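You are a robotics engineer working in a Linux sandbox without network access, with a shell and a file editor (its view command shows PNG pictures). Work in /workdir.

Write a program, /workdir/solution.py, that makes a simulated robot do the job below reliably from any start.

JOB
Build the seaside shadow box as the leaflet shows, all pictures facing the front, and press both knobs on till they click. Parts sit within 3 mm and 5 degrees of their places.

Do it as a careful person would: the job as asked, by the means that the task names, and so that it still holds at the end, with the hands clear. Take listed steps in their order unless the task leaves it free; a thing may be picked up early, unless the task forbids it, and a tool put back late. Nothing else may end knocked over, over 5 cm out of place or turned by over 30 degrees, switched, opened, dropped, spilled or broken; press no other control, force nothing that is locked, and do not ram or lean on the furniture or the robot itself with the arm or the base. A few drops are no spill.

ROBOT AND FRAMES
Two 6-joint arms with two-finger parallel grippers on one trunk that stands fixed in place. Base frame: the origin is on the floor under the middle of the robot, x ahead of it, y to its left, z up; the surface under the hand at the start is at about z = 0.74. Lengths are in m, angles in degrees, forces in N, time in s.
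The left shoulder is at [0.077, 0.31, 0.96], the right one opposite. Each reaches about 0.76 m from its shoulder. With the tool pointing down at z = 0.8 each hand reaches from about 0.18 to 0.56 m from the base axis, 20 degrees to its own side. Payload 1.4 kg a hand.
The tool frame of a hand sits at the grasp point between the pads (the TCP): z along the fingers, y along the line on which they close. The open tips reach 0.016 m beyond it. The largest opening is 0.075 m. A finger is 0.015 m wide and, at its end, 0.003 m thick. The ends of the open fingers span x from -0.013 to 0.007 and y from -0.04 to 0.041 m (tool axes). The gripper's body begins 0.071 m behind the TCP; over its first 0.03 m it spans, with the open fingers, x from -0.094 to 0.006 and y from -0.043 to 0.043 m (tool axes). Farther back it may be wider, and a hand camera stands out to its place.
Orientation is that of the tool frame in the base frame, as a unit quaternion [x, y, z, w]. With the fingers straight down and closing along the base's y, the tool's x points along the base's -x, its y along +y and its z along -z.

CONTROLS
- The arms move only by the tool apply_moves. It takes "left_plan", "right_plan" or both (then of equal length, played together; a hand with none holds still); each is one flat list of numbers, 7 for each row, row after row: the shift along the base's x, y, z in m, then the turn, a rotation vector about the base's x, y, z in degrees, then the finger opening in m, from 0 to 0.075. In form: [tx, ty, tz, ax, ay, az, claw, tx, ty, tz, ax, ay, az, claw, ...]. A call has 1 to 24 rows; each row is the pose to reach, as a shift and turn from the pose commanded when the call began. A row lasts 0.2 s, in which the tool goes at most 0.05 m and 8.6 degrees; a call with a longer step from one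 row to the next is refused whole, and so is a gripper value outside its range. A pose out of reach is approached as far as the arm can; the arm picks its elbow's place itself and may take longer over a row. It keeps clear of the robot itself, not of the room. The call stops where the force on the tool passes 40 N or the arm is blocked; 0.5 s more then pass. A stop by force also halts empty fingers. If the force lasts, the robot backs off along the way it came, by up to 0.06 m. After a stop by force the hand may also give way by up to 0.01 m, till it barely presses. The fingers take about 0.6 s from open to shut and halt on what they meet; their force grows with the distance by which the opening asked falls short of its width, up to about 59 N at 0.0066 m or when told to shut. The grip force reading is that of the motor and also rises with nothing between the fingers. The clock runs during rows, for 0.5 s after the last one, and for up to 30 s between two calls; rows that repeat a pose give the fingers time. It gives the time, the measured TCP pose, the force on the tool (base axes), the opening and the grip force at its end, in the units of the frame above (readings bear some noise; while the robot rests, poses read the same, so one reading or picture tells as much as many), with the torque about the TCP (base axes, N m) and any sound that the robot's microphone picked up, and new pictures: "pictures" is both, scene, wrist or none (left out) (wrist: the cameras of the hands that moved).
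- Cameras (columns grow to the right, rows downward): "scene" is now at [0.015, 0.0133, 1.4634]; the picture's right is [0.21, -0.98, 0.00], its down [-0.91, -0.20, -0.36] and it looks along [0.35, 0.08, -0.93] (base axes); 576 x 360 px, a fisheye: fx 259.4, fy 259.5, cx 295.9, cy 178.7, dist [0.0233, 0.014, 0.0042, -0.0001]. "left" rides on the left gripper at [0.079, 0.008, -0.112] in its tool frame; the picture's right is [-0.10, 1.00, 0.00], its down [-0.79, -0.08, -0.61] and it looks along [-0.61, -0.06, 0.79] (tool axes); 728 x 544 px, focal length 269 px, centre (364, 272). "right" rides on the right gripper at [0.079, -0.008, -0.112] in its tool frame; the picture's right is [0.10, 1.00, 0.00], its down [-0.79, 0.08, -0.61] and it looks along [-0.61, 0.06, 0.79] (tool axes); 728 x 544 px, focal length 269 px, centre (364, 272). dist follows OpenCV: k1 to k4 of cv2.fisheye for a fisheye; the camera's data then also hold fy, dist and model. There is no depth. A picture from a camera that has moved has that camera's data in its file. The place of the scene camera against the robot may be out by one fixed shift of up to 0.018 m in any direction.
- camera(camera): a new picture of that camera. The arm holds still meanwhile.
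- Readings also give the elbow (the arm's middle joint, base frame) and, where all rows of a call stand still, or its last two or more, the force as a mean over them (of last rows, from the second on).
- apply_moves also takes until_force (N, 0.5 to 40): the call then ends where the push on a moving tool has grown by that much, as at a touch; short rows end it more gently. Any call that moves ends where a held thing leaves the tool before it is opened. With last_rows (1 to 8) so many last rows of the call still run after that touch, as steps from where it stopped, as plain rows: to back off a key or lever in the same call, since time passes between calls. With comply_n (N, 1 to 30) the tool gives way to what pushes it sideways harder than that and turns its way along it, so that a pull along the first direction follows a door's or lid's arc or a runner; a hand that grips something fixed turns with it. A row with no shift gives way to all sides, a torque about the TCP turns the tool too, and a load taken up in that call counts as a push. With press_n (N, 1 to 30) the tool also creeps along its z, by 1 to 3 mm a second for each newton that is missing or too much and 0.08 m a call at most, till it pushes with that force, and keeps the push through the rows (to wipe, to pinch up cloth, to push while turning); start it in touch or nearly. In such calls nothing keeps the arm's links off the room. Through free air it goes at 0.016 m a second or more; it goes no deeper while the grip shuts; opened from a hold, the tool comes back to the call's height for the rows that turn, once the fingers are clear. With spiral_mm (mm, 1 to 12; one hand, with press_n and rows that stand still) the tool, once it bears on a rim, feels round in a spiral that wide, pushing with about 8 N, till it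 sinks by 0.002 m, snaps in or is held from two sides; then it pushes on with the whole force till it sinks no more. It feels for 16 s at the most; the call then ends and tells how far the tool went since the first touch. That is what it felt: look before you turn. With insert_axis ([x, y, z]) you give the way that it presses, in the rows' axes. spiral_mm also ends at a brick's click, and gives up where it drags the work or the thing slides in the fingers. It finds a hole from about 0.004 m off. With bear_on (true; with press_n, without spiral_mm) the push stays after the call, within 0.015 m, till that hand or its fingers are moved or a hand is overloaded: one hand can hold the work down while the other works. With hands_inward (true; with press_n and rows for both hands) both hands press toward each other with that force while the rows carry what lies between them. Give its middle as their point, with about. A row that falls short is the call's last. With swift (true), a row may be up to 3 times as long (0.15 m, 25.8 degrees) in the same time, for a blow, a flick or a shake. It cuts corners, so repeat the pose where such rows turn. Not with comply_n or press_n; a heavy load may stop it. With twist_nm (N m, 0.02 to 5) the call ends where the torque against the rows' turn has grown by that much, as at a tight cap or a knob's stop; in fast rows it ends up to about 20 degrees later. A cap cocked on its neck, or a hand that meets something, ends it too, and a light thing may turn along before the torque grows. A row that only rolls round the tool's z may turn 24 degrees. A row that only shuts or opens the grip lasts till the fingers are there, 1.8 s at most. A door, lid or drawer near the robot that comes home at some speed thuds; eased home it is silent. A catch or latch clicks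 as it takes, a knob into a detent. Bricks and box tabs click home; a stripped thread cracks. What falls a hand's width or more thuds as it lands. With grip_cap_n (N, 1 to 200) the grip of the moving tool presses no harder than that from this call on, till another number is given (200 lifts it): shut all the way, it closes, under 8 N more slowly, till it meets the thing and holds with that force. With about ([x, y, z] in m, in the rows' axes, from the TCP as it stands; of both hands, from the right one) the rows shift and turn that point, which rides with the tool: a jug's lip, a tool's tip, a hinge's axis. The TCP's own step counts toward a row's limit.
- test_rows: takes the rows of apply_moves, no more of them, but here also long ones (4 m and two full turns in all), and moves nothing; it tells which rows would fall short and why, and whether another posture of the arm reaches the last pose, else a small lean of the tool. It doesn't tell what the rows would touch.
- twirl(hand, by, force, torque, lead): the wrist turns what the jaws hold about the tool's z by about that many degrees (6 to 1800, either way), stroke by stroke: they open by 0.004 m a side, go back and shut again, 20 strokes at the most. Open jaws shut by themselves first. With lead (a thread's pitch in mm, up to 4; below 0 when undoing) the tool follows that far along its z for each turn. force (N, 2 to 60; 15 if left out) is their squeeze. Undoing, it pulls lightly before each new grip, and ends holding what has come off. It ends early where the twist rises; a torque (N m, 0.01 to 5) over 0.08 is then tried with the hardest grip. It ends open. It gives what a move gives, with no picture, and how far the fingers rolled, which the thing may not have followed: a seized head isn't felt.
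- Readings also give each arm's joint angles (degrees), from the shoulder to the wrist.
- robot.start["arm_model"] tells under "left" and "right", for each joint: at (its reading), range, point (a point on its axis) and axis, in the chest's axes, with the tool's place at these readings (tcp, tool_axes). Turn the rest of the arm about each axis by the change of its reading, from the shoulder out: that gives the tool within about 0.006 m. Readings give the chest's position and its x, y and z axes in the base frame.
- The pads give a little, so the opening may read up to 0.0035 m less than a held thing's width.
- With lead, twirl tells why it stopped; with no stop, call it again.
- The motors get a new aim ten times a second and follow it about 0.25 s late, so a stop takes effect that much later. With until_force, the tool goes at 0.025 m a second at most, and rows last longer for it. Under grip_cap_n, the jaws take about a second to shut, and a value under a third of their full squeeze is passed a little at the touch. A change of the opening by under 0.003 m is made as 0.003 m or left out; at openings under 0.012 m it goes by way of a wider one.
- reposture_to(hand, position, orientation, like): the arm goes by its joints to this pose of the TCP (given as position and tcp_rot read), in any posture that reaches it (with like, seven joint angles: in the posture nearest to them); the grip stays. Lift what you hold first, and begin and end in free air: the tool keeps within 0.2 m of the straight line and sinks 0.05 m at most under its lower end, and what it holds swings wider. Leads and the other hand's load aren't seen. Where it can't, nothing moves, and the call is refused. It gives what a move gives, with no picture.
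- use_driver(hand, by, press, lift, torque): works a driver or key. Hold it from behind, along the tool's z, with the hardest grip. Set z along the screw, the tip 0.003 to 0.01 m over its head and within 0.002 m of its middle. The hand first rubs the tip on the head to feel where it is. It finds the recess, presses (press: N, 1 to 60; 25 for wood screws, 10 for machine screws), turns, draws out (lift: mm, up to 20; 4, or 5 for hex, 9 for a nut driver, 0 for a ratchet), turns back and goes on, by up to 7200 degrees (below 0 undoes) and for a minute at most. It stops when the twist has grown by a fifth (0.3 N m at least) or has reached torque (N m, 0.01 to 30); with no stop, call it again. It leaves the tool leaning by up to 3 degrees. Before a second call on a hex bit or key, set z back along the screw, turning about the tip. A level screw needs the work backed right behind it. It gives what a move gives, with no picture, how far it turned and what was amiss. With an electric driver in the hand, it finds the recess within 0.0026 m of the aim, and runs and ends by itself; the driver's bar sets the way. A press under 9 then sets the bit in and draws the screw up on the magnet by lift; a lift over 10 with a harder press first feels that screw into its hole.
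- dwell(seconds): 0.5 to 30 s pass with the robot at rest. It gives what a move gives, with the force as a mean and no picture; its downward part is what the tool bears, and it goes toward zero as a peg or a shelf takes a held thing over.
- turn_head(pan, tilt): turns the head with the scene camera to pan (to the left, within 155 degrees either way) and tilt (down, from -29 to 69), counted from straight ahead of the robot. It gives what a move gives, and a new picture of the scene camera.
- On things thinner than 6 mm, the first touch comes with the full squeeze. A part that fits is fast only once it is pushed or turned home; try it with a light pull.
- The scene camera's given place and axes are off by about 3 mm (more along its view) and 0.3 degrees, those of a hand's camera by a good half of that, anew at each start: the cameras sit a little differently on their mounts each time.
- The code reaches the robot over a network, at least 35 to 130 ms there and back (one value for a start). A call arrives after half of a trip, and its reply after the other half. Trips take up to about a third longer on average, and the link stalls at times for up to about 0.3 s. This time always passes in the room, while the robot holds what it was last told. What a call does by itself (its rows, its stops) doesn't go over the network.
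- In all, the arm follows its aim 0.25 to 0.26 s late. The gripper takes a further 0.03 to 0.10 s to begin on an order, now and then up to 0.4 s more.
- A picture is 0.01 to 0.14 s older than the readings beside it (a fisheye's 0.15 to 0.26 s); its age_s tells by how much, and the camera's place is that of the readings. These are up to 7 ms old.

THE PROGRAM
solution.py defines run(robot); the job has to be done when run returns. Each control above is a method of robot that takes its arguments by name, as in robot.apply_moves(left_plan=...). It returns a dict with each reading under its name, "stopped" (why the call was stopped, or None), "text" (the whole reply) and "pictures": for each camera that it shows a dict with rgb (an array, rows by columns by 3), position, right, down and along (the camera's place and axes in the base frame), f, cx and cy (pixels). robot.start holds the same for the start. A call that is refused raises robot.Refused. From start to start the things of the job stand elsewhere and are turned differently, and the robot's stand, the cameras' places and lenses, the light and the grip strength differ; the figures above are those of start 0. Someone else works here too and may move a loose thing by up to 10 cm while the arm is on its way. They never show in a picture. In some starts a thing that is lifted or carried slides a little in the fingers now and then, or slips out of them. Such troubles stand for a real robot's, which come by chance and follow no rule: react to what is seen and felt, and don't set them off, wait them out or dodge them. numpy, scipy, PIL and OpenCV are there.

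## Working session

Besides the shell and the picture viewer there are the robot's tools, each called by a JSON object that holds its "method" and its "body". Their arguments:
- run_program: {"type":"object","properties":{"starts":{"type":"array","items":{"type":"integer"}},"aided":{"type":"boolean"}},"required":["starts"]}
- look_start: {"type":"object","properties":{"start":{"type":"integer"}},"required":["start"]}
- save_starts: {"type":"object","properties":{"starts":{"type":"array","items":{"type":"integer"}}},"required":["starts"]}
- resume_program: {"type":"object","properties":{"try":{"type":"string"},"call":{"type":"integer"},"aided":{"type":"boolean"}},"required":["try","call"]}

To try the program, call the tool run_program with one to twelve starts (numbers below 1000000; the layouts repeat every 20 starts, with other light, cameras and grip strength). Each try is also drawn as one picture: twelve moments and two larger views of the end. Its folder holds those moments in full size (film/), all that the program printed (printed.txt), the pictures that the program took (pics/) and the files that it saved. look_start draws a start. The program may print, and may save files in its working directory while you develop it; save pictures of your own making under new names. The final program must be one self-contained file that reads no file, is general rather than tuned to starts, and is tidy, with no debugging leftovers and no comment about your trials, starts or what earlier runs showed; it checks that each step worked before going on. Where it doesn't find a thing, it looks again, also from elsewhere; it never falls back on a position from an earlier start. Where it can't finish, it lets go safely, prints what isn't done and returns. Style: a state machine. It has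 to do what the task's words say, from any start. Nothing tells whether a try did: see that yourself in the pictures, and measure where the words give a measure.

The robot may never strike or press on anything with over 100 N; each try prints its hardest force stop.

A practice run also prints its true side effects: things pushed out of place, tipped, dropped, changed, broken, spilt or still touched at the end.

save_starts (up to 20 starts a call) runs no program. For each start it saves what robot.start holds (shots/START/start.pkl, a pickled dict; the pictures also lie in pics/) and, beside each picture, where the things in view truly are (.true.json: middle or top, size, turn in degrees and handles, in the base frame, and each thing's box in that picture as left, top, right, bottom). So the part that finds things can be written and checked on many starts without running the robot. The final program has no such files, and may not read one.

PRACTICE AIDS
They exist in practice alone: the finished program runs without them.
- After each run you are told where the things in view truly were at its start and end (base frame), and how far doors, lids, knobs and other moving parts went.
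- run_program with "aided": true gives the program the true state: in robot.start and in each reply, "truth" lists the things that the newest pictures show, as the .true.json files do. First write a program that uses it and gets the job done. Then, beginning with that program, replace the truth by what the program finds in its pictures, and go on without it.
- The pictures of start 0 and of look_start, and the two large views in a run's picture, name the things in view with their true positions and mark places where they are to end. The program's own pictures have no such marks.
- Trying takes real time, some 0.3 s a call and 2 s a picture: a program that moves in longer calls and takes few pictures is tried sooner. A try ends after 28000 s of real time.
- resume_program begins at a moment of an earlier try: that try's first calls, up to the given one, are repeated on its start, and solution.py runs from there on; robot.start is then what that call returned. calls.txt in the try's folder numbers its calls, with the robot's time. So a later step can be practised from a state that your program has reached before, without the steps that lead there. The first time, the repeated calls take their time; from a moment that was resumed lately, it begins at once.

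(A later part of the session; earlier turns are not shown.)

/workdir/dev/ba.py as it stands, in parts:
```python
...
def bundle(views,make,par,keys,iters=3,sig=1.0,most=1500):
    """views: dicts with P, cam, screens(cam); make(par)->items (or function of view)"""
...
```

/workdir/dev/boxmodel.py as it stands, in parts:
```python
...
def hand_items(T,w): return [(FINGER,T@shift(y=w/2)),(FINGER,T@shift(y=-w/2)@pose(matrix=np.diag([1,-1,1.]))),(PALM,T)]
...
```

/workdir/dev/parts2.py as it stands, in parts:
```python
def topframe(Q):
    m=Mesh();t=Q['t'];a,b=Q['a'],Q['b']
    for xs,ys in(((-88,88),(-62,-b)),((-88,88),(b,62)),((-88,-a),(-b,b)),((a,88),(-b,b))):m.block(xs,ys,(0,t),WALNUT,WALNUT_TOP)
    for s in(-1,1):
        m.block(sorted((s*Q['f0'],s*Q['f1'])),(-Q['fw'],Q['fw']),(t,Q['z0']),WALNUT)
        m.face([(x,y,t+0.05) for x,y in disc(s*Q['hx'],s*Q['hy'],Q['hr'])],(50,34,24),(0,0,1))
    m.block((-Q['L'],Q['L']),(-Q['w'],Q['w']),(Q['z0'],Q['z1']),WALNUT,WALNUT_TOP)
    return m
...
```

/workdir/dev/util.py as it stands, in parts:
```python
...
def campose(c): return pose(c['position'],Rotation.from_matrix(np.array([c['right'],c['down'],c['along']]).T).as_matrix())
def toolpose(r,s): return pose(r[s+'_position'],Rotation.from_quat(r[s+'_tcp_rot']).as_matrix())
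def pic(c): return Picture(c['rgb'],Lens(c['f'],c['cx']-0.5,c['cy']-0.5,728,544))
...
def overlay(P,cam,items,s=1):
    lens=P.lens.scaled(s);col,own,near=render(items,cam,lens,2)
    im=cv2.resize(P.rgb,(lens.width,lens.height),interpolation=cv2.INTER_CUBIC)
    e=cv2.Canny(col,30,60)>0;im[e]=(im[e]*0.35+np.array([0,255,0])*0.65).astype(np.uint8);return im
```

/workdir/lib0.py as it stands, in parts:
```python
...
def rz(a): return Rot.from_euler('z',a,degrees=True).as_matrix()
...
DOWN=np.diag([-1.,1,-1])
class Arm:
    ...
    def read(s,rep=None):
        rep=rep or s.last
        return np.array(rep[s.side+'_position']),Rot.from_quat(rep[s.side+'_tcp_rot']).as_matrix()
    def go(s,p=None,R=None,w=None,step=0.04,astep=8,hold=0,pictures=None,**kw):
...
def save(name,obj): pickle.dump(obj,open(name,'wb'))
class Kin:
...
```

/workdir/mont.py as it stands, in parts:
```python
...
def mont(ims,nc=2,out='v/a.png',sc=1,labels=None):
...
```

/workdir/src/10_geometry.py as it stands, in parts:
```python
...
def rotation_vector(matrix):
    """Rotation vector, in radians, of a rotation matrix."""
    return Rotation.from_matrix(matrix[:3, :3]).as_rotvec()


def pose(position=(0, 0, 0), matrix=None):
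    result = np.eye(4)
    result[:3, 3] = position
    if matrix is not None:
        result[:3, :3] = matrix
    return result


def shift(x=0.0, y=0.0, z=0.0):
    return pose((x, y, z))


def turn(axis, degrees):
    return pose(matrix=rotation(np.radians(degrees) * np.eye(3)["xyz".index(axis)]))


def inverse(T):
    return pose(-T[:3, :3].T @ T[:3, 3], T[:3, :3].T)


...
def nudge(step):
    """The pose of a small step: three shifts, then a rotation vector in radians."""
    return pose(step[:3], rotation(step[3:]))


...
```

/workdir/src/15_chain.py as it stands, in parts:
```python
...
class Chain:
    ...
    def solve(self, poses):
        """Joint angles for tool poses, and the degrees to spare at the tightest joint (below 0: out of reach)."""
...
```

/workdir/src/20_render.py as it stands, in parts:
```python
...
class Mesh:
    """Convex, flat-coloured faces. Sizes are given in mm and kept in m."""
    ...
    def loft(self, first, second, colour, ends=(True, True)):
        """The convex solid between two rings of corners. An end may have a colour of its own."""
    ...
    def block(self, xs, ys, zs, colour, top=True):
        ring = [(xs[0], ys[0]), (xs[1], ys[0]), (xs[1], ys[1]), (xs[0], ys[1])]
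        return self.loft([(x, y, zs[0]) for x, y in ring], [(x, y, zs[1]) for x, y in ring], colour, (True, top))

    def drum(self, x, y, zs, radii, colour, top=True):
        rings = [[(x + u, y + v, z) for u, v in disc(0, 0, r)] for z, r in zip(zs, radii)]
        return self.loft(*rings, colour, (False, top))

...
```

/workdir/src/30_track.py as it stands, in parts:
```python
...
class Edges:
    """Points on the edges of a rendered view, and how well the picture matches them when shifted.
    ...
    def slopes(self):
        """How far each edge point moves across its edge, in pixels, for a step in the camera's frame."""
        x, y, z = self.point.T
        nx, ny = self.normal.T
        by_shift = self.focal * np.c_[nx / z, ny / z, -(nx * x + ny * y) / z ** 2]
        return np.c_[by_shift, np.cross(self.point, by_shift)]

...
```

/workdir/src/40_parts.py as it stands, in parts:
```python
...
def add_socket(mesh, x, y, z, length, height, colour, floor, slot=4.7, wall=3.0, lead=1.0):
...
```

View /workdir/v/a.png

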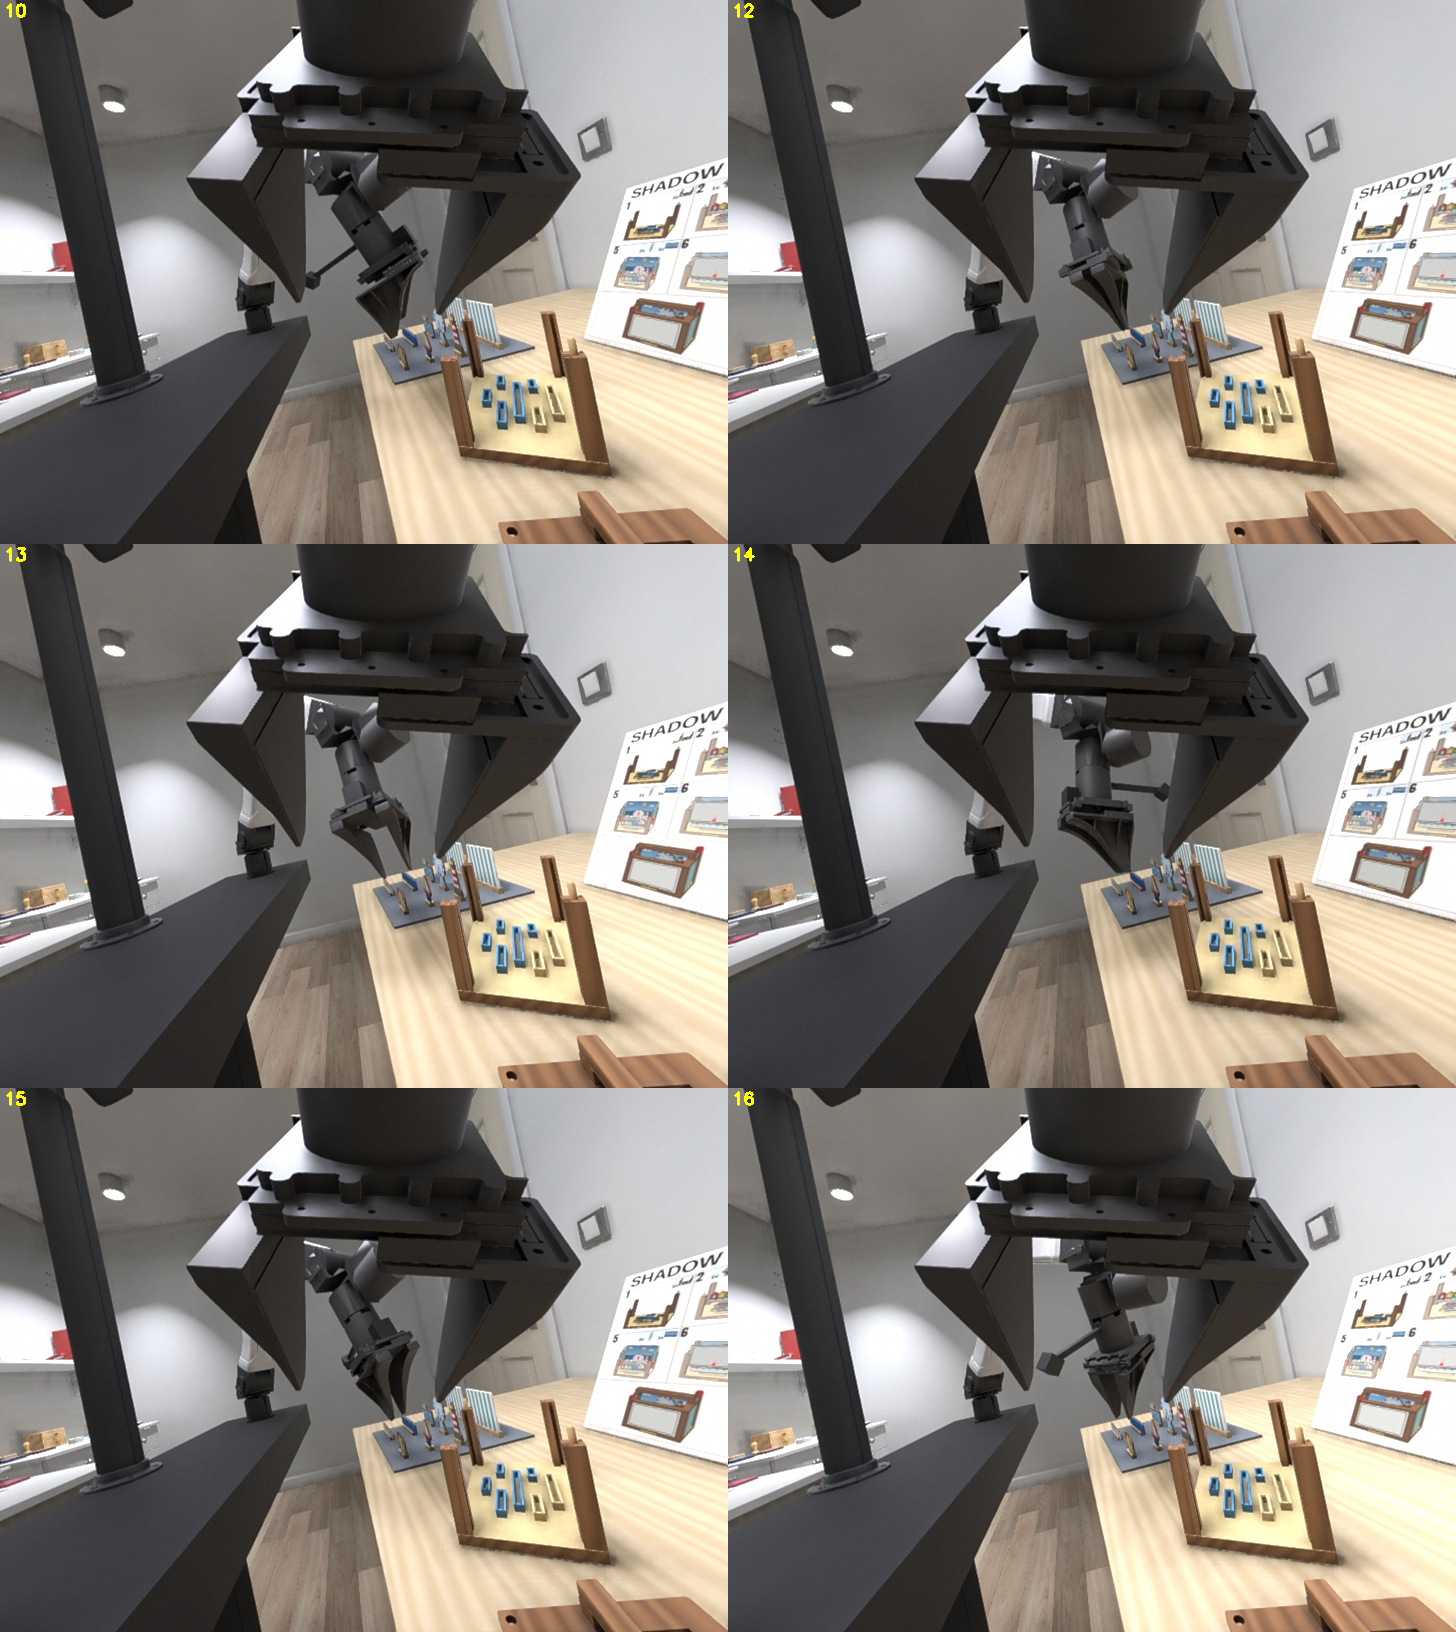

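View /workdir/v/b.png

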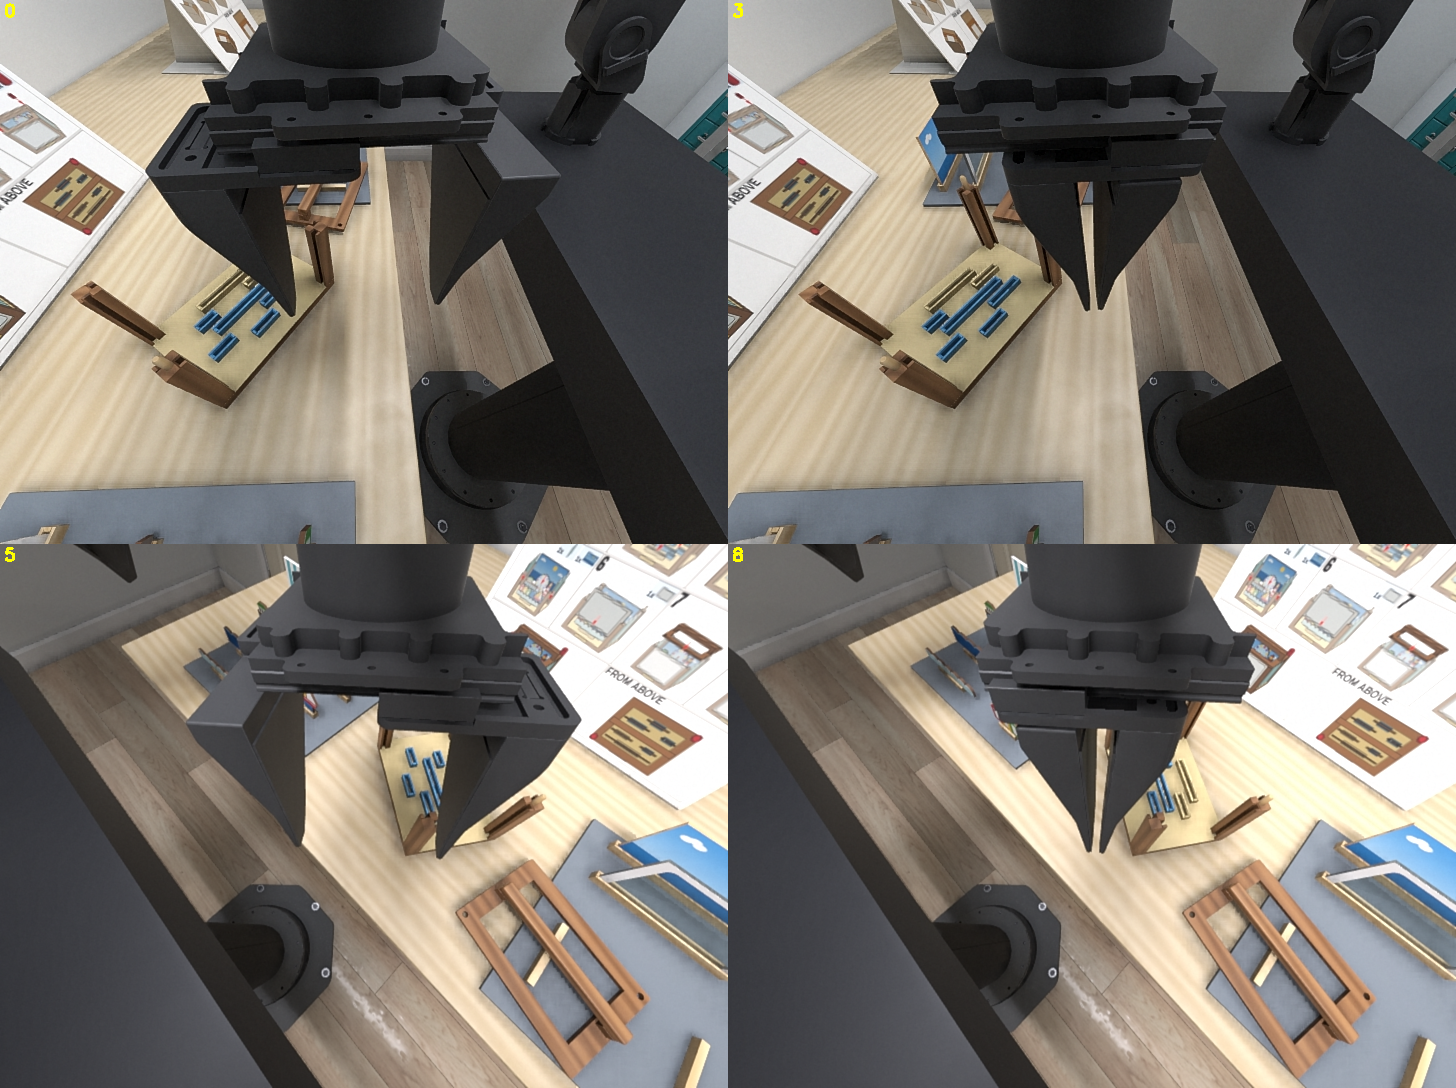

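```bash
cd /workdir/dev && cat > f4.py <<'EOF'
from ba import *
o=pickle.load(open('/workdir/runs/006_start10/out.pkl','rb'))
Z=[None,10,0,-12,-25,-38,-50,-58]
F0=dict(tip=16,x1=6)
for i,(x0,t) in enumerate([(-6,2.5),(-14,3.5),(-26,5),(-39,7),(-48,12),(-56,17),(-66,22),(-75,24)]):F0['x0_%d'%i]=x0;F0['t%d'%i]=t;F0['u%d'%i]=t*0.6;F0['n%d'%i]=6
del F0['x1']
def fmesh(F):
    m=Mesh();rings=[]
    for i,z in enumerate(Z):
        z=F['tip'] if z is None else z
        rings.append([(F['x0_%d'%i],0,z),(F['n%d'%i],0,z),(F['n%d'%i],F['t%d'%i],z),(F['x0_%d'%i],F['u%d'%i],z)])
    for a,b in zip(rings,rings[1:]):m.loft(a,b,(50,50,52))
    m.shades=[1]*len(m.shades);return m
FLIP=pose(matrix=np.diag([1,-1,1.]))
PAL=Mesh().block((-94,8),(-70,70),(-70,-52),(70,70,72))
def make(F):
    m=fmesh(F);return lambda v:[(m,shift(y=v['w']/2)),(m,shift(y=-v['w']/2)@FLIP)]
views=[]
def add(r,s):
    c=r['pictures'][s];mount=inverse(toolpose(r,s))@campose(c)
    views.append(dict(P=pic(c),cam=mount,cam0=mount,w=r[s+'_width'],screens=lambda cam:[(PAL,np.eye(4))],prior=np.diag([1/0.001**2]*3+[1/np.radians(0.1)**2]*3)))
for i in(0,1,2,3):add(o[i],'left');add(o[i+5],'right')
for s in range(0,10):
    st=pickle.load(open(f'/workdir/shots/{s}/start.pkl','rb'));add(st,'left');add(st,'right')
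if __name__=='__main__':
    ims=[overlay(v['P'],v['cam'],make(F0)(v),3)[::-1,::-1][450:1000,450:1750] for v in (views[0],views[3],views[6],views[9])]
    mont(ims,nc=1,out='/workdir/v/a.png',sc=0.75)
EOF
python3 f4.py
```

```text
(no output)
```

View /workdir/v/a.png

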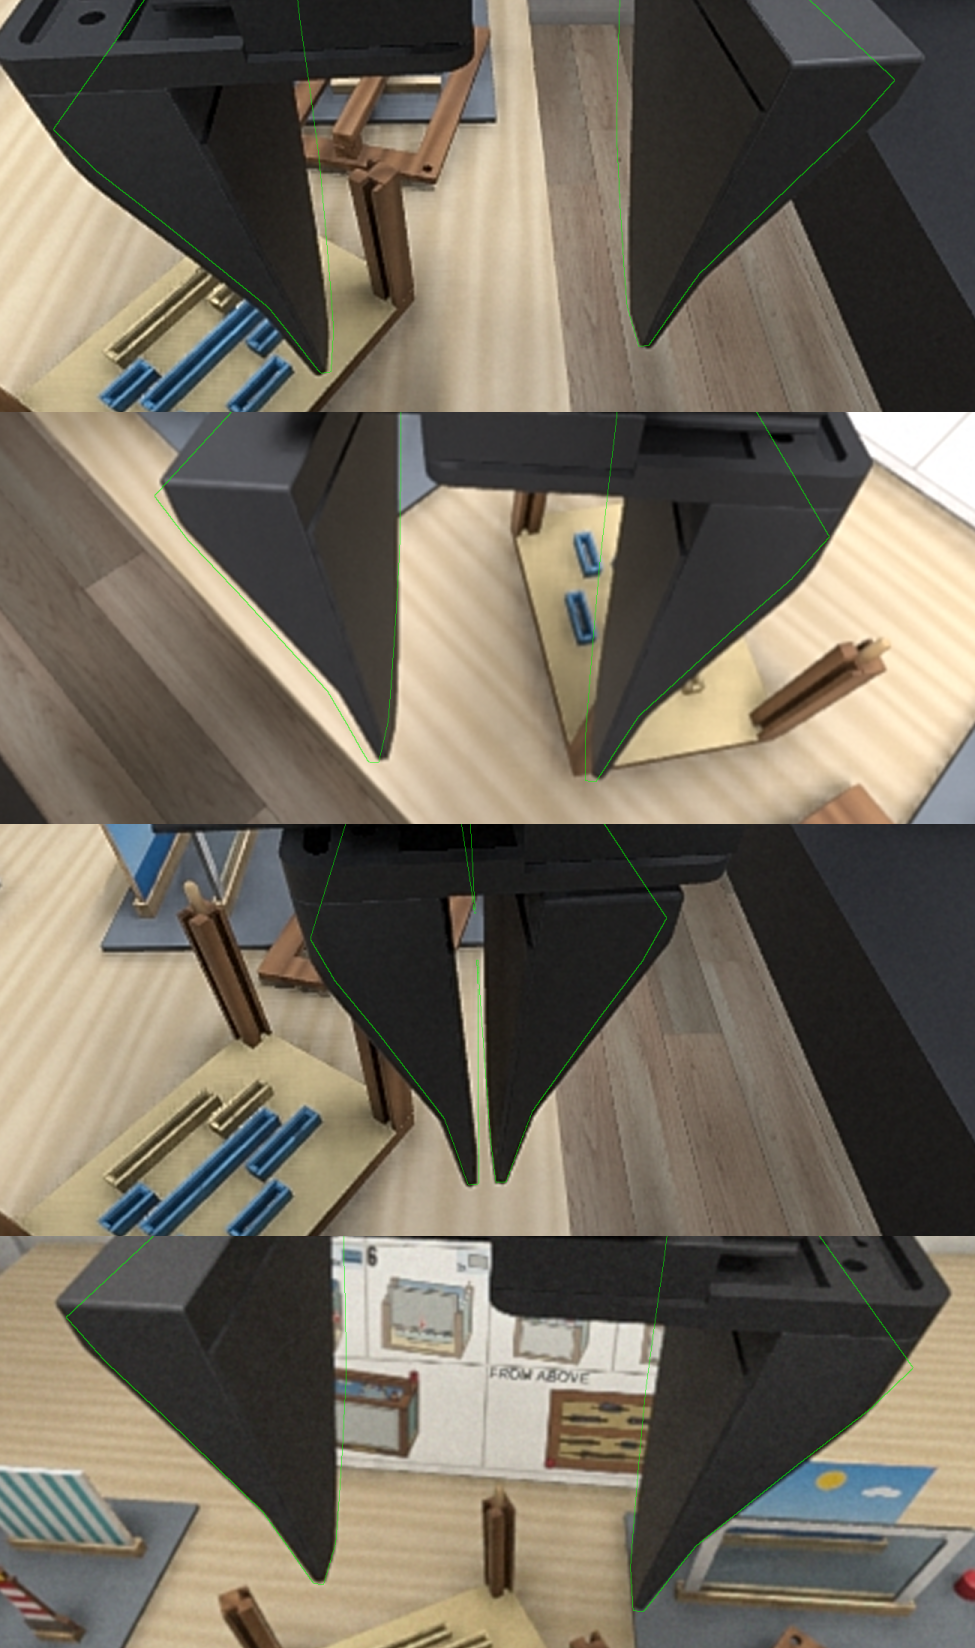

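```bash
cd /workdir/dev && cat > f5.py <<'EOF'
from f4 import *
import f4
F0=dict(tip=16,n=6.4,g=2.5,gz=0)
prof=[(-4,2.5),(-13,3.8),(-23,5.6),(-35,8),(-45,13),(-54,18),(-62,23),(-70,26)]
for i,(x0,t) in enumerate(prof):F0['x%d'%i]=x0;F0['t%d'%i]=t
Z=[None,10,0,-12,-25,-38,-50,-60]
def fmesh(F):
    m=Mesh();rings=[]
    for i,z in enumerate(Z):
        z=F['tip'] if z is None else z
        g=F['g']*max(0,(16-z))/76+F['gz']
        rings.append([(F['x%d'%i],g,z),(F['n'],g,z),(F['n'],F['t%d'%i],z),(F['x%d'%i],g+(F['t%d'%i]-g)*0.8,z)])
    for a,b in zip(rings,rings[1:]):m.loft(a,b,(50,50,52))
    m.shades=[1]*len(m.shades);return m
def make(F):
    m=fmesh(F);return lambda v:[(m,shift(y=v['w']/2)),(m,shift(y=-v['w']/2)@FLIP)]
def align(F):
    for v in views:
        x=np.zeros(6)
        for sh,re in((2,5),(1,4),(1,2)):
            cam=v['cam0']@nudge(x);E=Edges(v['P'],cam,make(F)(v),(),v['screens'](cam),sh,re)
            x,H,ag=E.solve(-E.slopes(),np.diag([1/0.002**2]*3+[1/np.radians(0.17)**2]*3),x)
        v['cam']=v['cam0']@nudge(x);v['ag']=ag.mean()
def show():
    d=np.array([np.r_[(v['cam']-v['cam0'])[:3,3]*1000,np.degrees(rotation_vector(v['cam']@inverse(v['cam0']))),v['ag']] for v in views]);print(d[:8]);print(d[6:].mean(0),d[6:].std(0))
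    return d[6:].mean(0)
par=F0
for it in range(3):
    align(par);show()
    par=bundle(views,make,par,list(par),iters=2,sig=1.5)
align(par);show()
pickle.dump(par,open('fingerpar.pkl','wb'))
ims=[overlay(v['P'],v['cam'],make(par)(v),3)[::-1,::-1][450:1000,450:1750] for v in (views[0],views[3],views[6],views[9])]
mont(ims,nc=1,out='/workdir/v/a.png',sc=0.75)
EOF
time python3 f5.py
```

```text
[[-2.49 -0.52  2.31  0.    0.38 -0.05  0.81]
 [ 0.52  1.78 -0.83 -0.02  0.46  0.05  0.91]
 [-2.07 -0.39  0.88  0.03  0.49 -0.11  0.86]
 [ 0.79  1.79 -1.39  0.03  0.48 -0.03  0.97]
 [-2.28 -0.46  0.95  0.01  0.44 -0.12  1.  ]
 [ 0.45  1.93 -1.02  0.09  0.42  0.02  0.96]
 [-0.02 -0.25 -2.12  0.    0.28 -0.13  0.91]
 [ 1.8   1.79 -2.77  0.07  0.27 -0.04  0.98]]
[-0.92 -0.54  0.61 -0.    0.5  -0.01  0.91] [1.76 0.89 2.09 0.13 0.1  0.09 0.04]
0 0.921 1.86
1 0.955 0.44
tip=16.84(0.08), n=5.78(0.07), g=3.06(0.08), gz=0.01(0.02), x0=-4.53(0.21), t0=2.79(0.07), x1=-13.29(0.11), t1=3.97(0.05), x2=-22.97(0.10), t2=5.55(0.04), x3=-32.71(0.14), t3=7.91(0.05), x4=-45.16(1.37), t4=13.26(0.06), x5=-54.00(1.50), t5=18.51(0.05), x6=-62.00(1.50), t6=23.24(0.06), x7=-70.00(1.50), t7=26.00(1.50)
[[-2.91 -0.48  2.55  0.03  0.36 -0.09  0.86]
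 [ 0.13  1.68 -0.35 -0.08  0.41  0.03  0.97]
 [-2.31 -0.23  1.25  0.08  0.38 -0.06  0.87]
 [ 0.68  1.79 -1.47  0.04  0.43 -0.03  0.98]
 [-2.1  -0.4   0.6   0.01  0.32 -0.11  0.98]
 [ 0.94  1.94 -1.87  0.08  0.3   0.05  0.97]
 [-0.74 -0.18 -1.04 -0.    0.28 -0.03  0.97]
 [ 1.79  1.54 -2.85  0.01  0.25 -0.16  0.98]]
[-1.23 -0.52  0.96 -0.    0.42 -0.01  0.96] [1.82 0.87 2.17 0.15 0.09 0.09 0.03]
0 0.954 0.21
1 0.954 0.18
tip=16.75(0.08), n=5.50(0.07), g=2.98(0.08), gz=0.00(0.02), x0=-4.88(0.20), t0=2.78(0.07), x1=-13.32(0.11), t1=3.95(0.05), x2=-22.93(0.11), t2=5.53(0.04), x3=-32.32(0.14), t3=7.93(0.05), x4=-45.18(0.80), t4=13.34(0.05), x5=-54.00(1.50), t5=18.62(0.05), x6=-62.00(1.50), t6=23.39(0.06), x7=-70.00(1.50), t7=26.00(1.50)
[[-2.94 -0.39  2.43  0.08  0.27 -0.09  0.87]
 [ 0.09  1.65 -0.32 -0.09  0.32  0.02  0.97]
 [-2.39 -0.16  1.35  0.11  0.29 -0.05  0.87]
 [ 0.63  1.78 -1.45  0.02  0.34 -0.01  0.98]
 [-2.24 -0.31  0.72  0.04  0.26 -0.09  0.98]
 [ 0.8   1.89 -1.72  0.04  0.24  0.05  0.97]
 [-1.06 -0.16 -0.71  0.02  0.26 -0.03  0.96]
 [ 1.54  1.55 -2.59  0.01  0.21 -0.16  0.99]]
[-1.31 -0.51  0.98 -0.    0.34 -0.01  0.96] [1.79 0.87 2.14 0.14 0.08 0.09 0.04]
0 0.954 0.15
1 0.954 0.1
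tip=16.55(0.08), n=5.30(0.07), g=2.89(0.08), gz=-0.01(0.02), x0=-5.06(0.21), t0=2.76(0.07), x1=-13.30(0.11), t1=3.90(0.05), x2=-22.86(0.11), t2=5.51(0.04), x3=-32.11(0.14), t3=7.90(0.05), x4=-45.08(0.87), t4=13.34(0.06), x5=-54.00(1.50), t5=18.65(0.05), x6=-62.00(1.50), t6=23.47(0.06), x7=-70.00(1.50), t7=26.00(1.50)
[[-3.01 -0.36  2.37  0.09  0.21 -0.09  0.87]
 [ 0.07  1.63 -0.37 -0.1   0.24  0.02  0.97]
 [-2.47 -0.14  1.4   0.13  0.22 -0.06  0.87]
 [ 0.57  1.78 -1.42  0.01  0.27 -0.01  0.98]
 [-2.43 -0.29  0.97  0.07  0.21 -0.1   0.99]
 [ 0.63  1.87 -1.59  0.03  0.21  0.05  0.97]
 [-1.37 -0.15 -0.36  0.05  0.23 -0.04  0.95]
 [ 1.27  1.58 -2.31  0.01  0.18 -0.16  0.99]]
[-1.38 -0.52  0.97 -0.    0.28 -0.01  0.96] [1.77 0.87 2.11 0.14 0.08 0.09 0.03]
real	1m51.957s
user	1m40.064s
sys	0m17.496s
```

View /workdir/v/a.png

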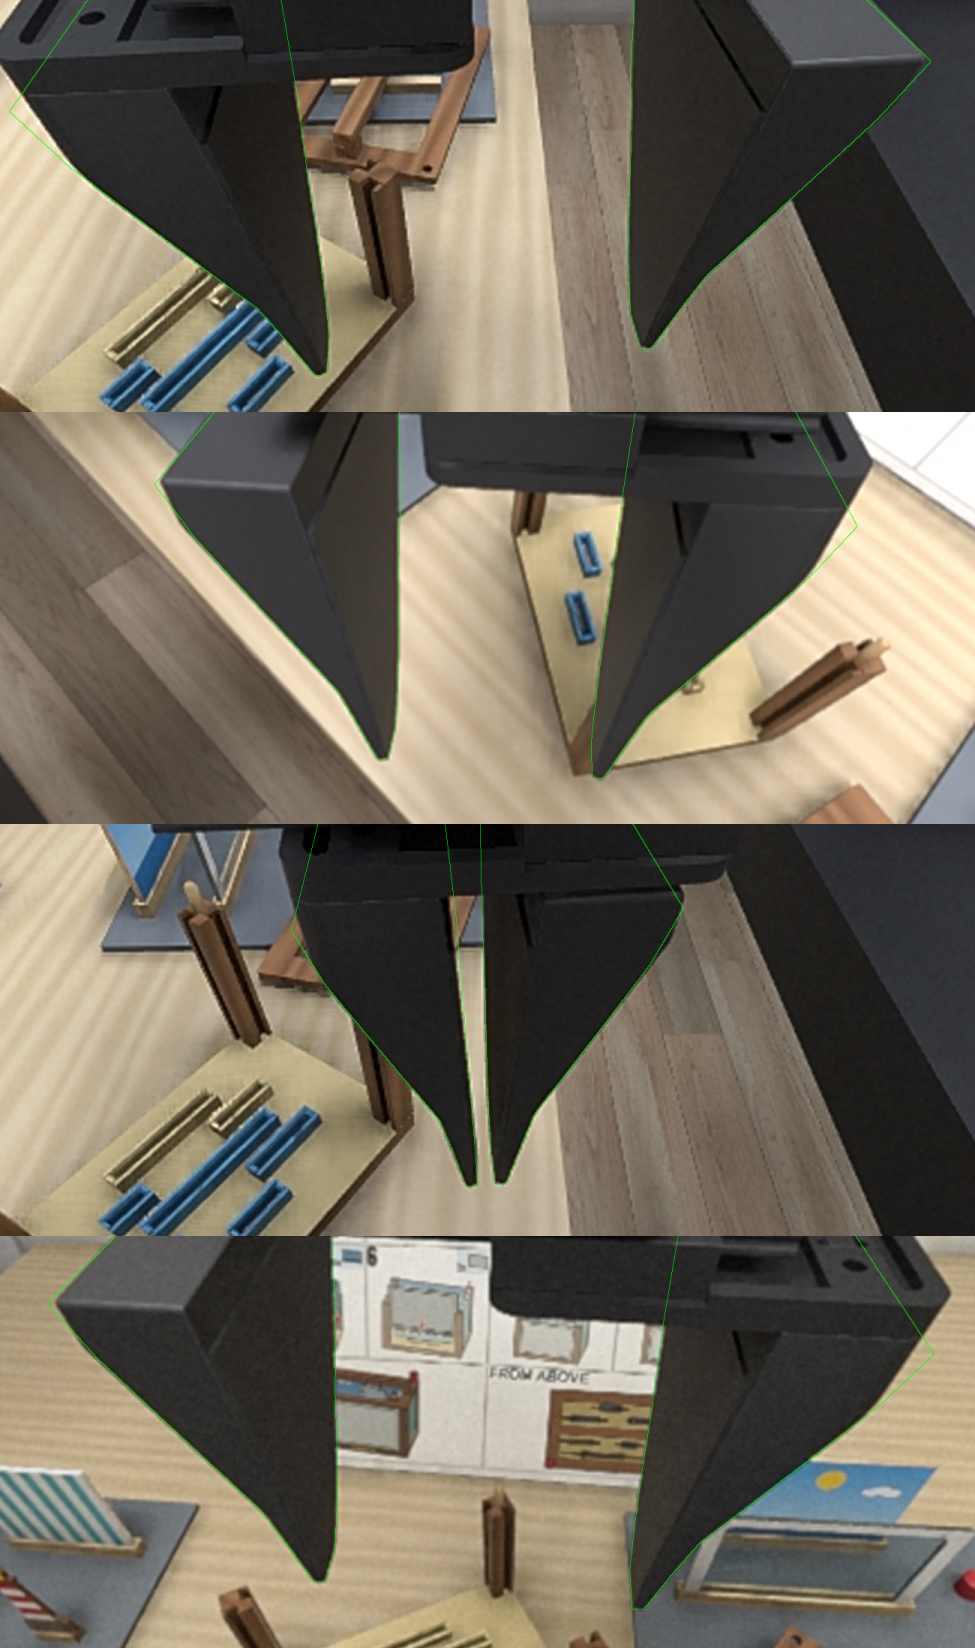

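```bash
cd /workdir/dev && cat > f6.py <<'EOF'
from ba import *
o=pickle.load(open('/workdir/runs/005_start2/out.pkl','rb'));cams=pickle.load(open('camsLR.pkl','rb'))
B=pose((0.378,-0.082,0.74))@turn('z',-69)
D=pose((0.456,-0.392,0.74))@turn('z',-92)@shift(0.03,-0.115);F=pose((0.294,-0.301,0.747))@turn('z',-179)
views=[]
for i in range(11,19):
    r=o[i];c=r['pictures']['right'];mount=inverse(toolpose(r,'right'))@campose(c)
    views.append(dict(i=i,P=pic(c),cam=cams[i],screens=lambda cam,m=mount:hand_items(cam@inverse(m),0.075)))
par=dict(Dx=0,Dy=0,Da=0,Fx=0,Fy=0,Fa=0,px0=-140,px1=140,py0=-140,py1=140,h2=12,slot=4.7,wall=3,rx0=-108,rx1=48,rw=8,ry0=-100,ry1=-20,rh=16,hx1=-30,hy1=60,
  t=5,a=68,b=43,f0=70,f1=84,fw=7,z0=16,hx=80.5,hy=54.5,hr=3.5,L=84,w=7,z1=28,k0x=0,k0y=0,k1x=0,k1y=0,kr=9,kt=7.5,kh=17,kb=15)
def make(Q):
    p=Mesh().block((Q['px0'],Q['px1']),(Q['py0'],Q['py1']),(0,7),(70,72,75),SLATE)
    for x,y in((Q['hx1'],Q['hy1']),(-30,115)):add_socket(p,x,y,7,152,Q['h2'],BEECH,(70,72,75),Q['slot'],Q['wall'],1)
    for x in(Q['rx0'],Q['rx1']):p.block((x-Q['rw']/2,x+Q['rw']/2),(Q['ry0'],Q['ry1']),(7,Q['rh']),BEECH)
    p.add(SKY,shift(-.03,.115,7*MM));p.add(PANE,shift(Q['hx1']*MM,Q['hy1']*MM,7*MM))
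    k=Mesh().drum(0,0,(0,Q['kb']),(Q['kr'],Q['kr']),RED,False).drum(0,0,(Q['kb'],Q['kh']),(Q['kr'],Q['kt']),RED)
    return [(p,D@shift(Q['Dx']*MM,Q['Dy']*MM)@turn('z',Q['Da']*0.4)),(topframe(Q),F@shift(Q['Fx']*MM,Q['Fy']*MM)@turn('z',Q['Fa']*0.4)),(BOX,B),
      (k,shift(0.309+Q['k0x']*MM,-0.524+Q['k0y']*MM,0.747)),(k,shift(0.417+Q['k1x']*MM,-0.527+Q['k1y']*MM,0.747))]
if __name__=='__main__':
    par=bundle(views,make,par,list(par),iters=4,sig=3,most=900)
    pickle.dump((par,[v['cam'] for v in views]),open('panelpar.pkl','wb'))
    mont([overlay(v['P'],v['cam'],make(par),1.4)[::-1,::-1][230:] for v in views[:8]],out='/workdir/v/a.png')
EOF
time python3 f6.py
```

```text
0 0.736 0.83
1 0.84 0.27
2 0.864 0.44
3 0.872 0.41
Dx=-0.27(0.07), Dy=0.52(0.07), Da=-0.98(0.04), Fx=-0.55(0.05), Fy=0.85(0.04), Fa=0.79(0.04), px0=-139.78(0.07), px1=139.71(0.08), py0=-138.73(0.13), py1=139.83(0.09), h2=11.84(0.06), slot=4.12(0.11), wall=3.33(0.06), rx0=-107.80(0.08), rx1=48.06(0.07), rw=7.89(0.04), ry0=-99.83(0.10), ry1=-19.90(0.10), rh=15.37(0.04), hx1=-29.94(0.06), hy1=60.11(0.04), t=5.63(0.03), a=67.80(0.03), b=43.78(0.02), f0=70.09(0.20), f1=83.58(0.14), fw=6.84(0.08), z0=16.84(0.05), hx=80.44(0.08), hy=54.41(0.08), hr=3.51(0.05), L=82.94(0.08), w=6.95(0.02), z1=27.05(0.04), k0x=0.12(0.08), k0y=-0.54(0.06), k1x=0.06(0.09), k1y=-1.14(0.07), kr=9.06(0.02), kt=6.58(0.14), kh=16.84(0.14), kb=14.18(0.08)
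real	2m36.517s
user	2m26.903s
sys	0m15.590s
```

View /workdir/v/a.png

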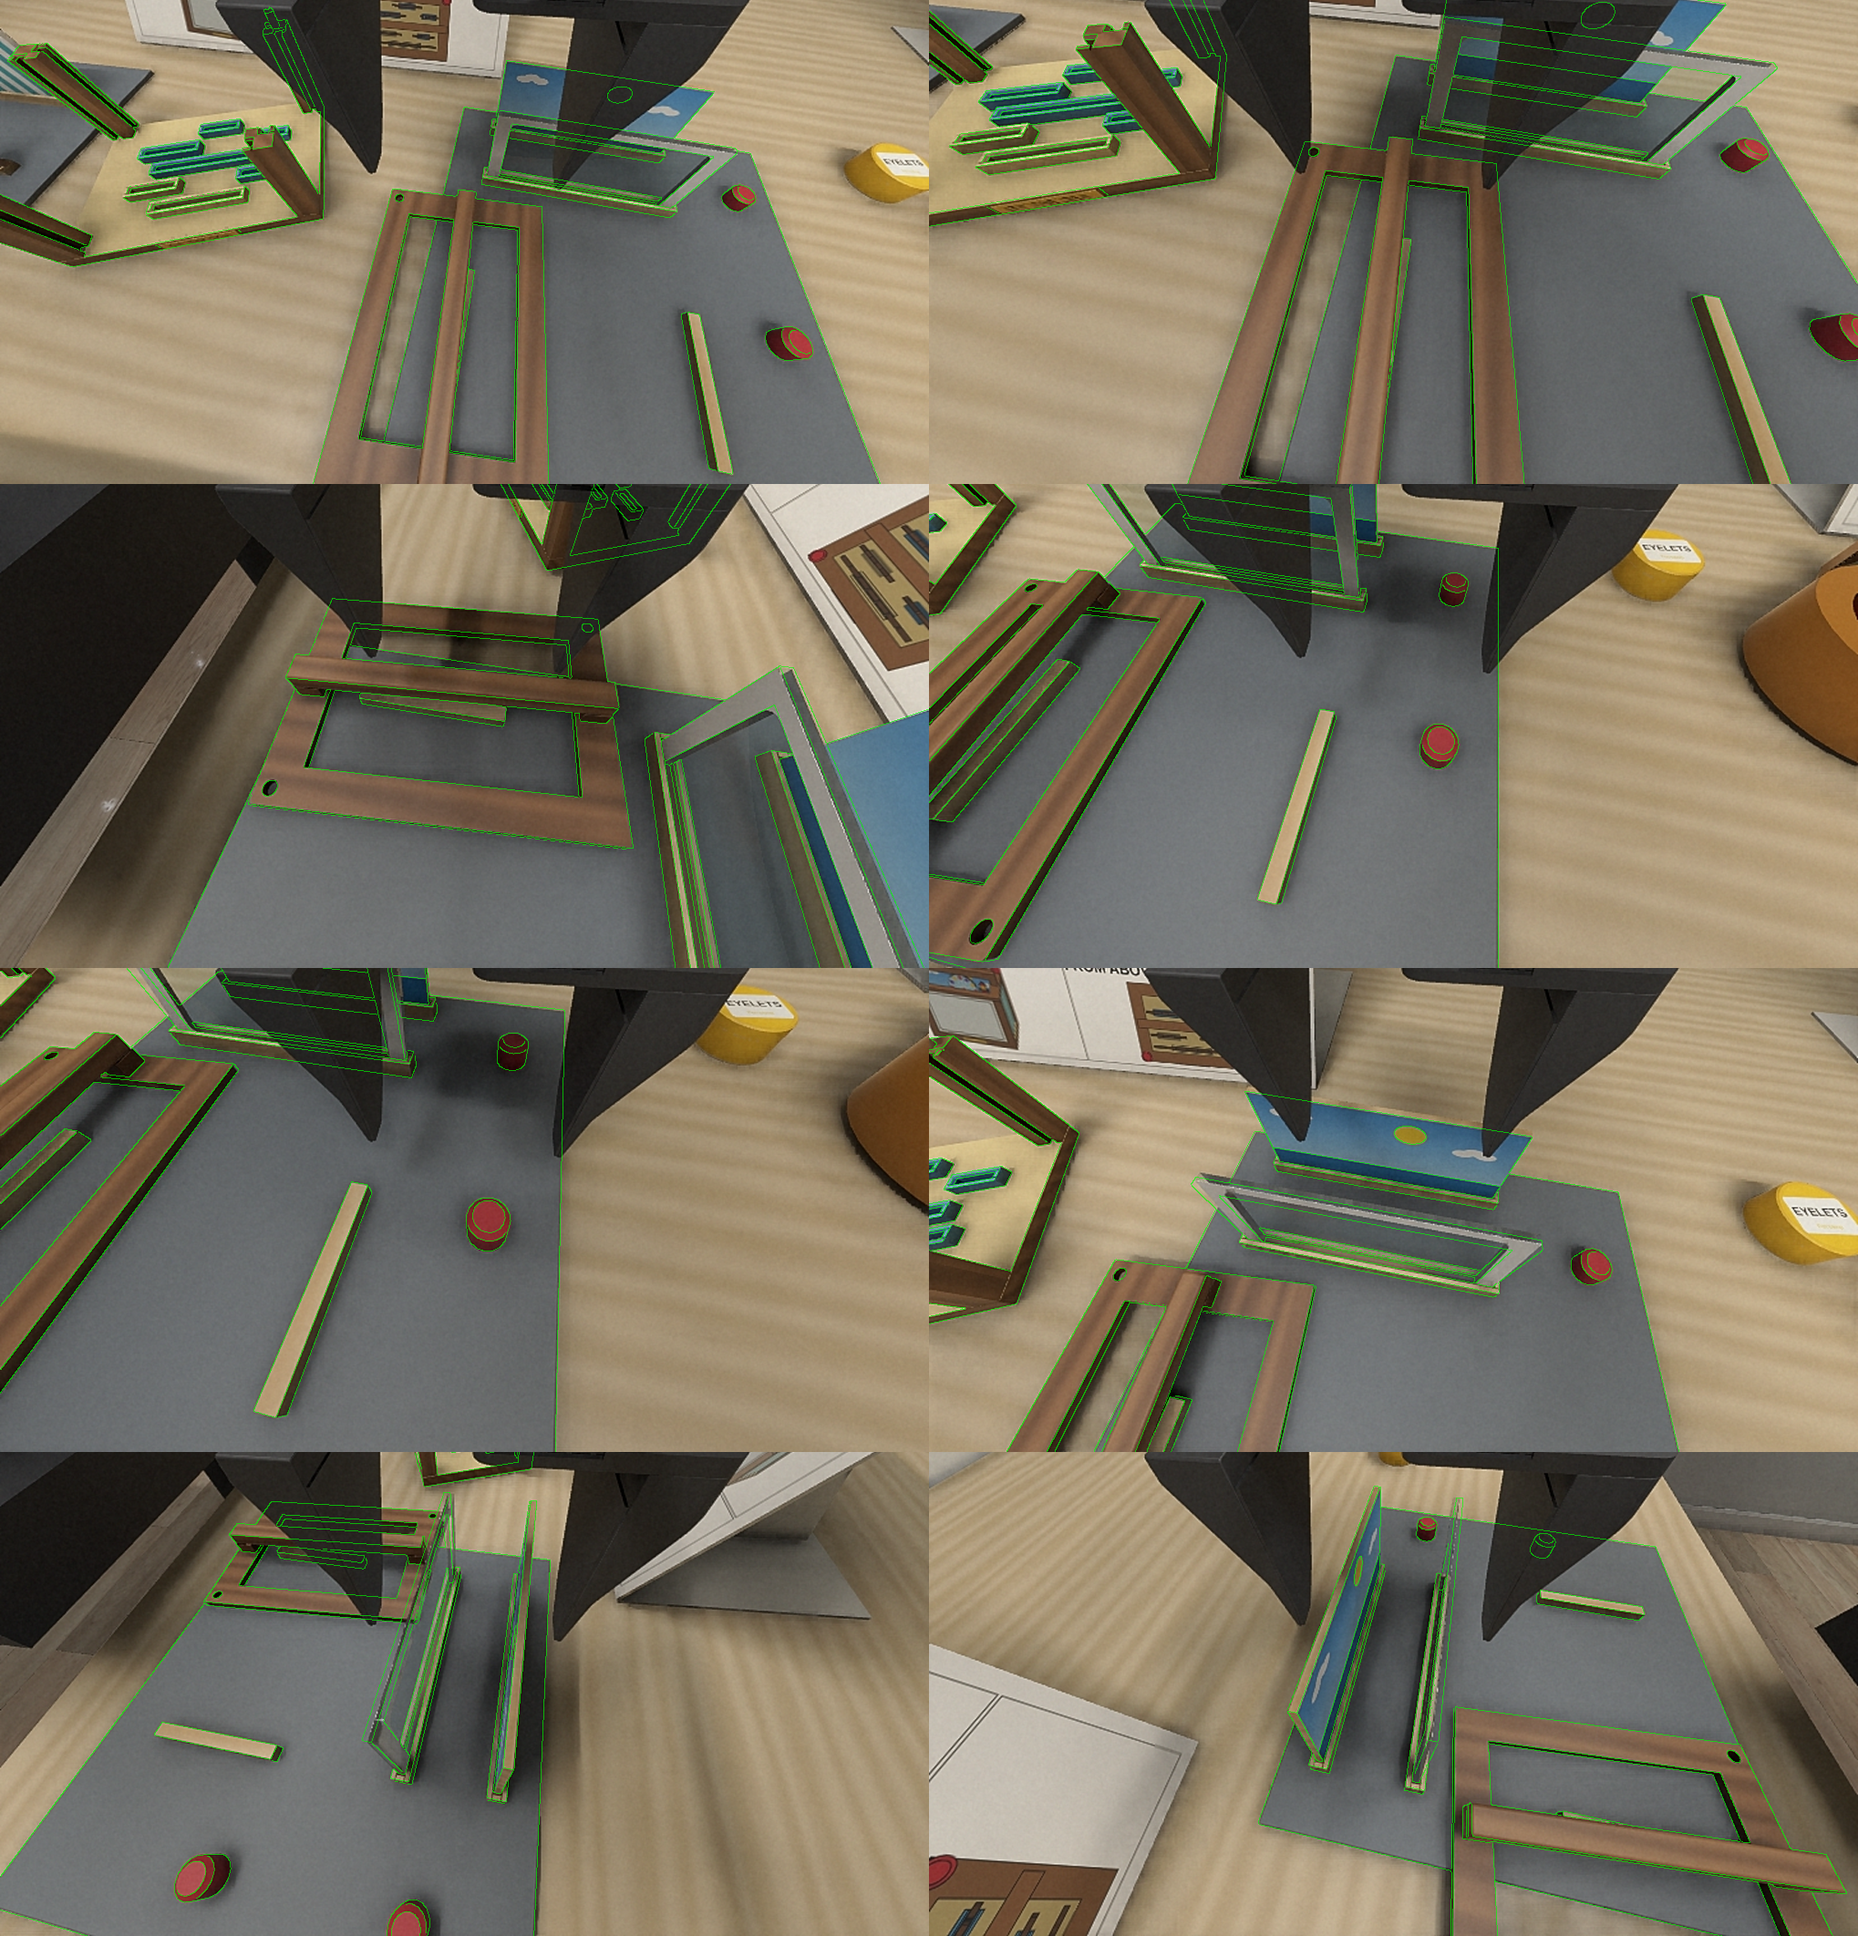

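```bash
cd /workdir && cat > dev/e5.py <<'EOF'
def find(rep,name):
    t=[t for t in rep['truth']['things'] if t['name']==name] if isinstance(rep['truth'],dict) else [t for t in rep['truth'] if t['name']==name]
    return t
def run(robot):
    R=Arm(robot,'right');L=Arm(robot,'left');KR=Kin(robot.start,'right');KL=Kin(robot.start,'left')
    out=[];log=[]
    def note(A,K,tag):
        rep=A.last;s=A.side
        log.append((tag,s,A.p.copy(),A.R.copy(),A.read(),rep[s+'_contact_force'],rep[s+'_wrist_torque'],rep.get(s+'_mean force')))
        print(tag,np.round((A.read()[0]-A.p)*1000,1),rep[s+'_contact_force'],rep[s+'_wrist_torque'],rep[s+'_width'],rep[s+'_grip_force'])
    b=find(robot.start,'shadow box frame')[0];c=np.array(b['centre']);yaw=b['yaw']
    posts=[np.r_[c[:2],0]+rz(yaw)@np.array([sx*0.08,sy*0.054,0]) for sx in(-1,1) for sy in(-1,1)]
    p=min(posts,key=lambda p:np.hypot(p[0]-0.06,p[1]+0.3));print(p)
    g=(yaw+45)%90-45-0
    G=rz(g)@DOWN
    R.go(p+[0,0,0.92],G,w=0.045);out.append(R.go(p+[0,0,0.83],hold=3,pictures='wrist'));note(R,KR,'at post')
    out.append(R.go(w=0.0,hold=4,pictures='wrist'));note(R,KR,'shut')
    c0=np.r_[c[:2],0];c1=c0+[0.0,0.06,0]
    for k in range(1,7):
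        a=k*10;cc=c0+(c1-c0)*k/6
        R.go(cc+rz(a)@(p-c0)+[0,0,0.828],rz(a)@G,step=0.01,astep=4,hold=1);note(R,KR,'drag%d'%k)
    out.append(R.go(w=0.045,hold=3,pictures='both'));print(find(R.last,'shadow box frame'),'wanted',c1,yaw+60)
    R.go(R.p+[0,0,0.1]);R.go([0.28,-0.25,0.95],rz(30)@DOWN)
    bd=find(robot.start,'cutout board')[0];B=rz(bd['yaw']);bc=np.r_[bd['centre'][:2],0]
    e=bc+B@np.array([0.165,-0.08,0])
    L.go(e+[0,0,0.92],rz(-90)@DOWN,w=0.0);L.go(e+[0,0,0.775],hold=3);note(L,KL,'above table')
    for k in range(9):
        L.go(e+[0,0,0.765-0.008*k],hold=3);note(L,KL,'press%d'%k)
    L.go(e+[0,0,0.79],hold=2);L.go(e+[0,0,0.755],hold=3);note(L,KL,'low')
    for k in range(1,9):
        L.go(e+[0,0.006*k,0.755],hold=2);note(L,KL,'push%d'%k)
    L.go(e+[0,0,0.76]);L.go(e+[0,0,0.9],w=0.024)
    t=find(robot.start,'pier cutout')[0];pc=np.r_[t['centre'][:2],0]
    out.append(L.go(pc+[0,0,0.85],rz(t['yaw'])@DOWN,hold=3,pictures='both'))
    t=find(L.last,'pier cutout')[0];pc=np.r_[t['centre'][:2],0]+rz(t['yaw'])@np.array([-0.012,0,0]);print(t)
    L.go(pc+[0,0,0.85]);out.append(L.go(pc+[0,0,0.805],hold=3,pictures='wrist'));note(L,KL,'at pier')
    out.append(L.go(w=0,hold=4,pictures='wrist'));note(L,KL,'shut')
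    out.append(L.go(pc+[0,0,0.92],step=0.01,hold=2,pictures='both'));note(L,KL,'lifted');print(find(L.last,'pier cutout'))
    out.append(L.go([0.33,0.03,0.92],hold=2,pictures='both'));out.append(robot.camera(camera='right'));print(find(L.last,'pier cutout'));print(L.last['text'])
    save('out.pkl',out);save('log.pkl',log)
EOF
cat lib0.py dev/e5.py > solution.py
```

```text
(no output)
```

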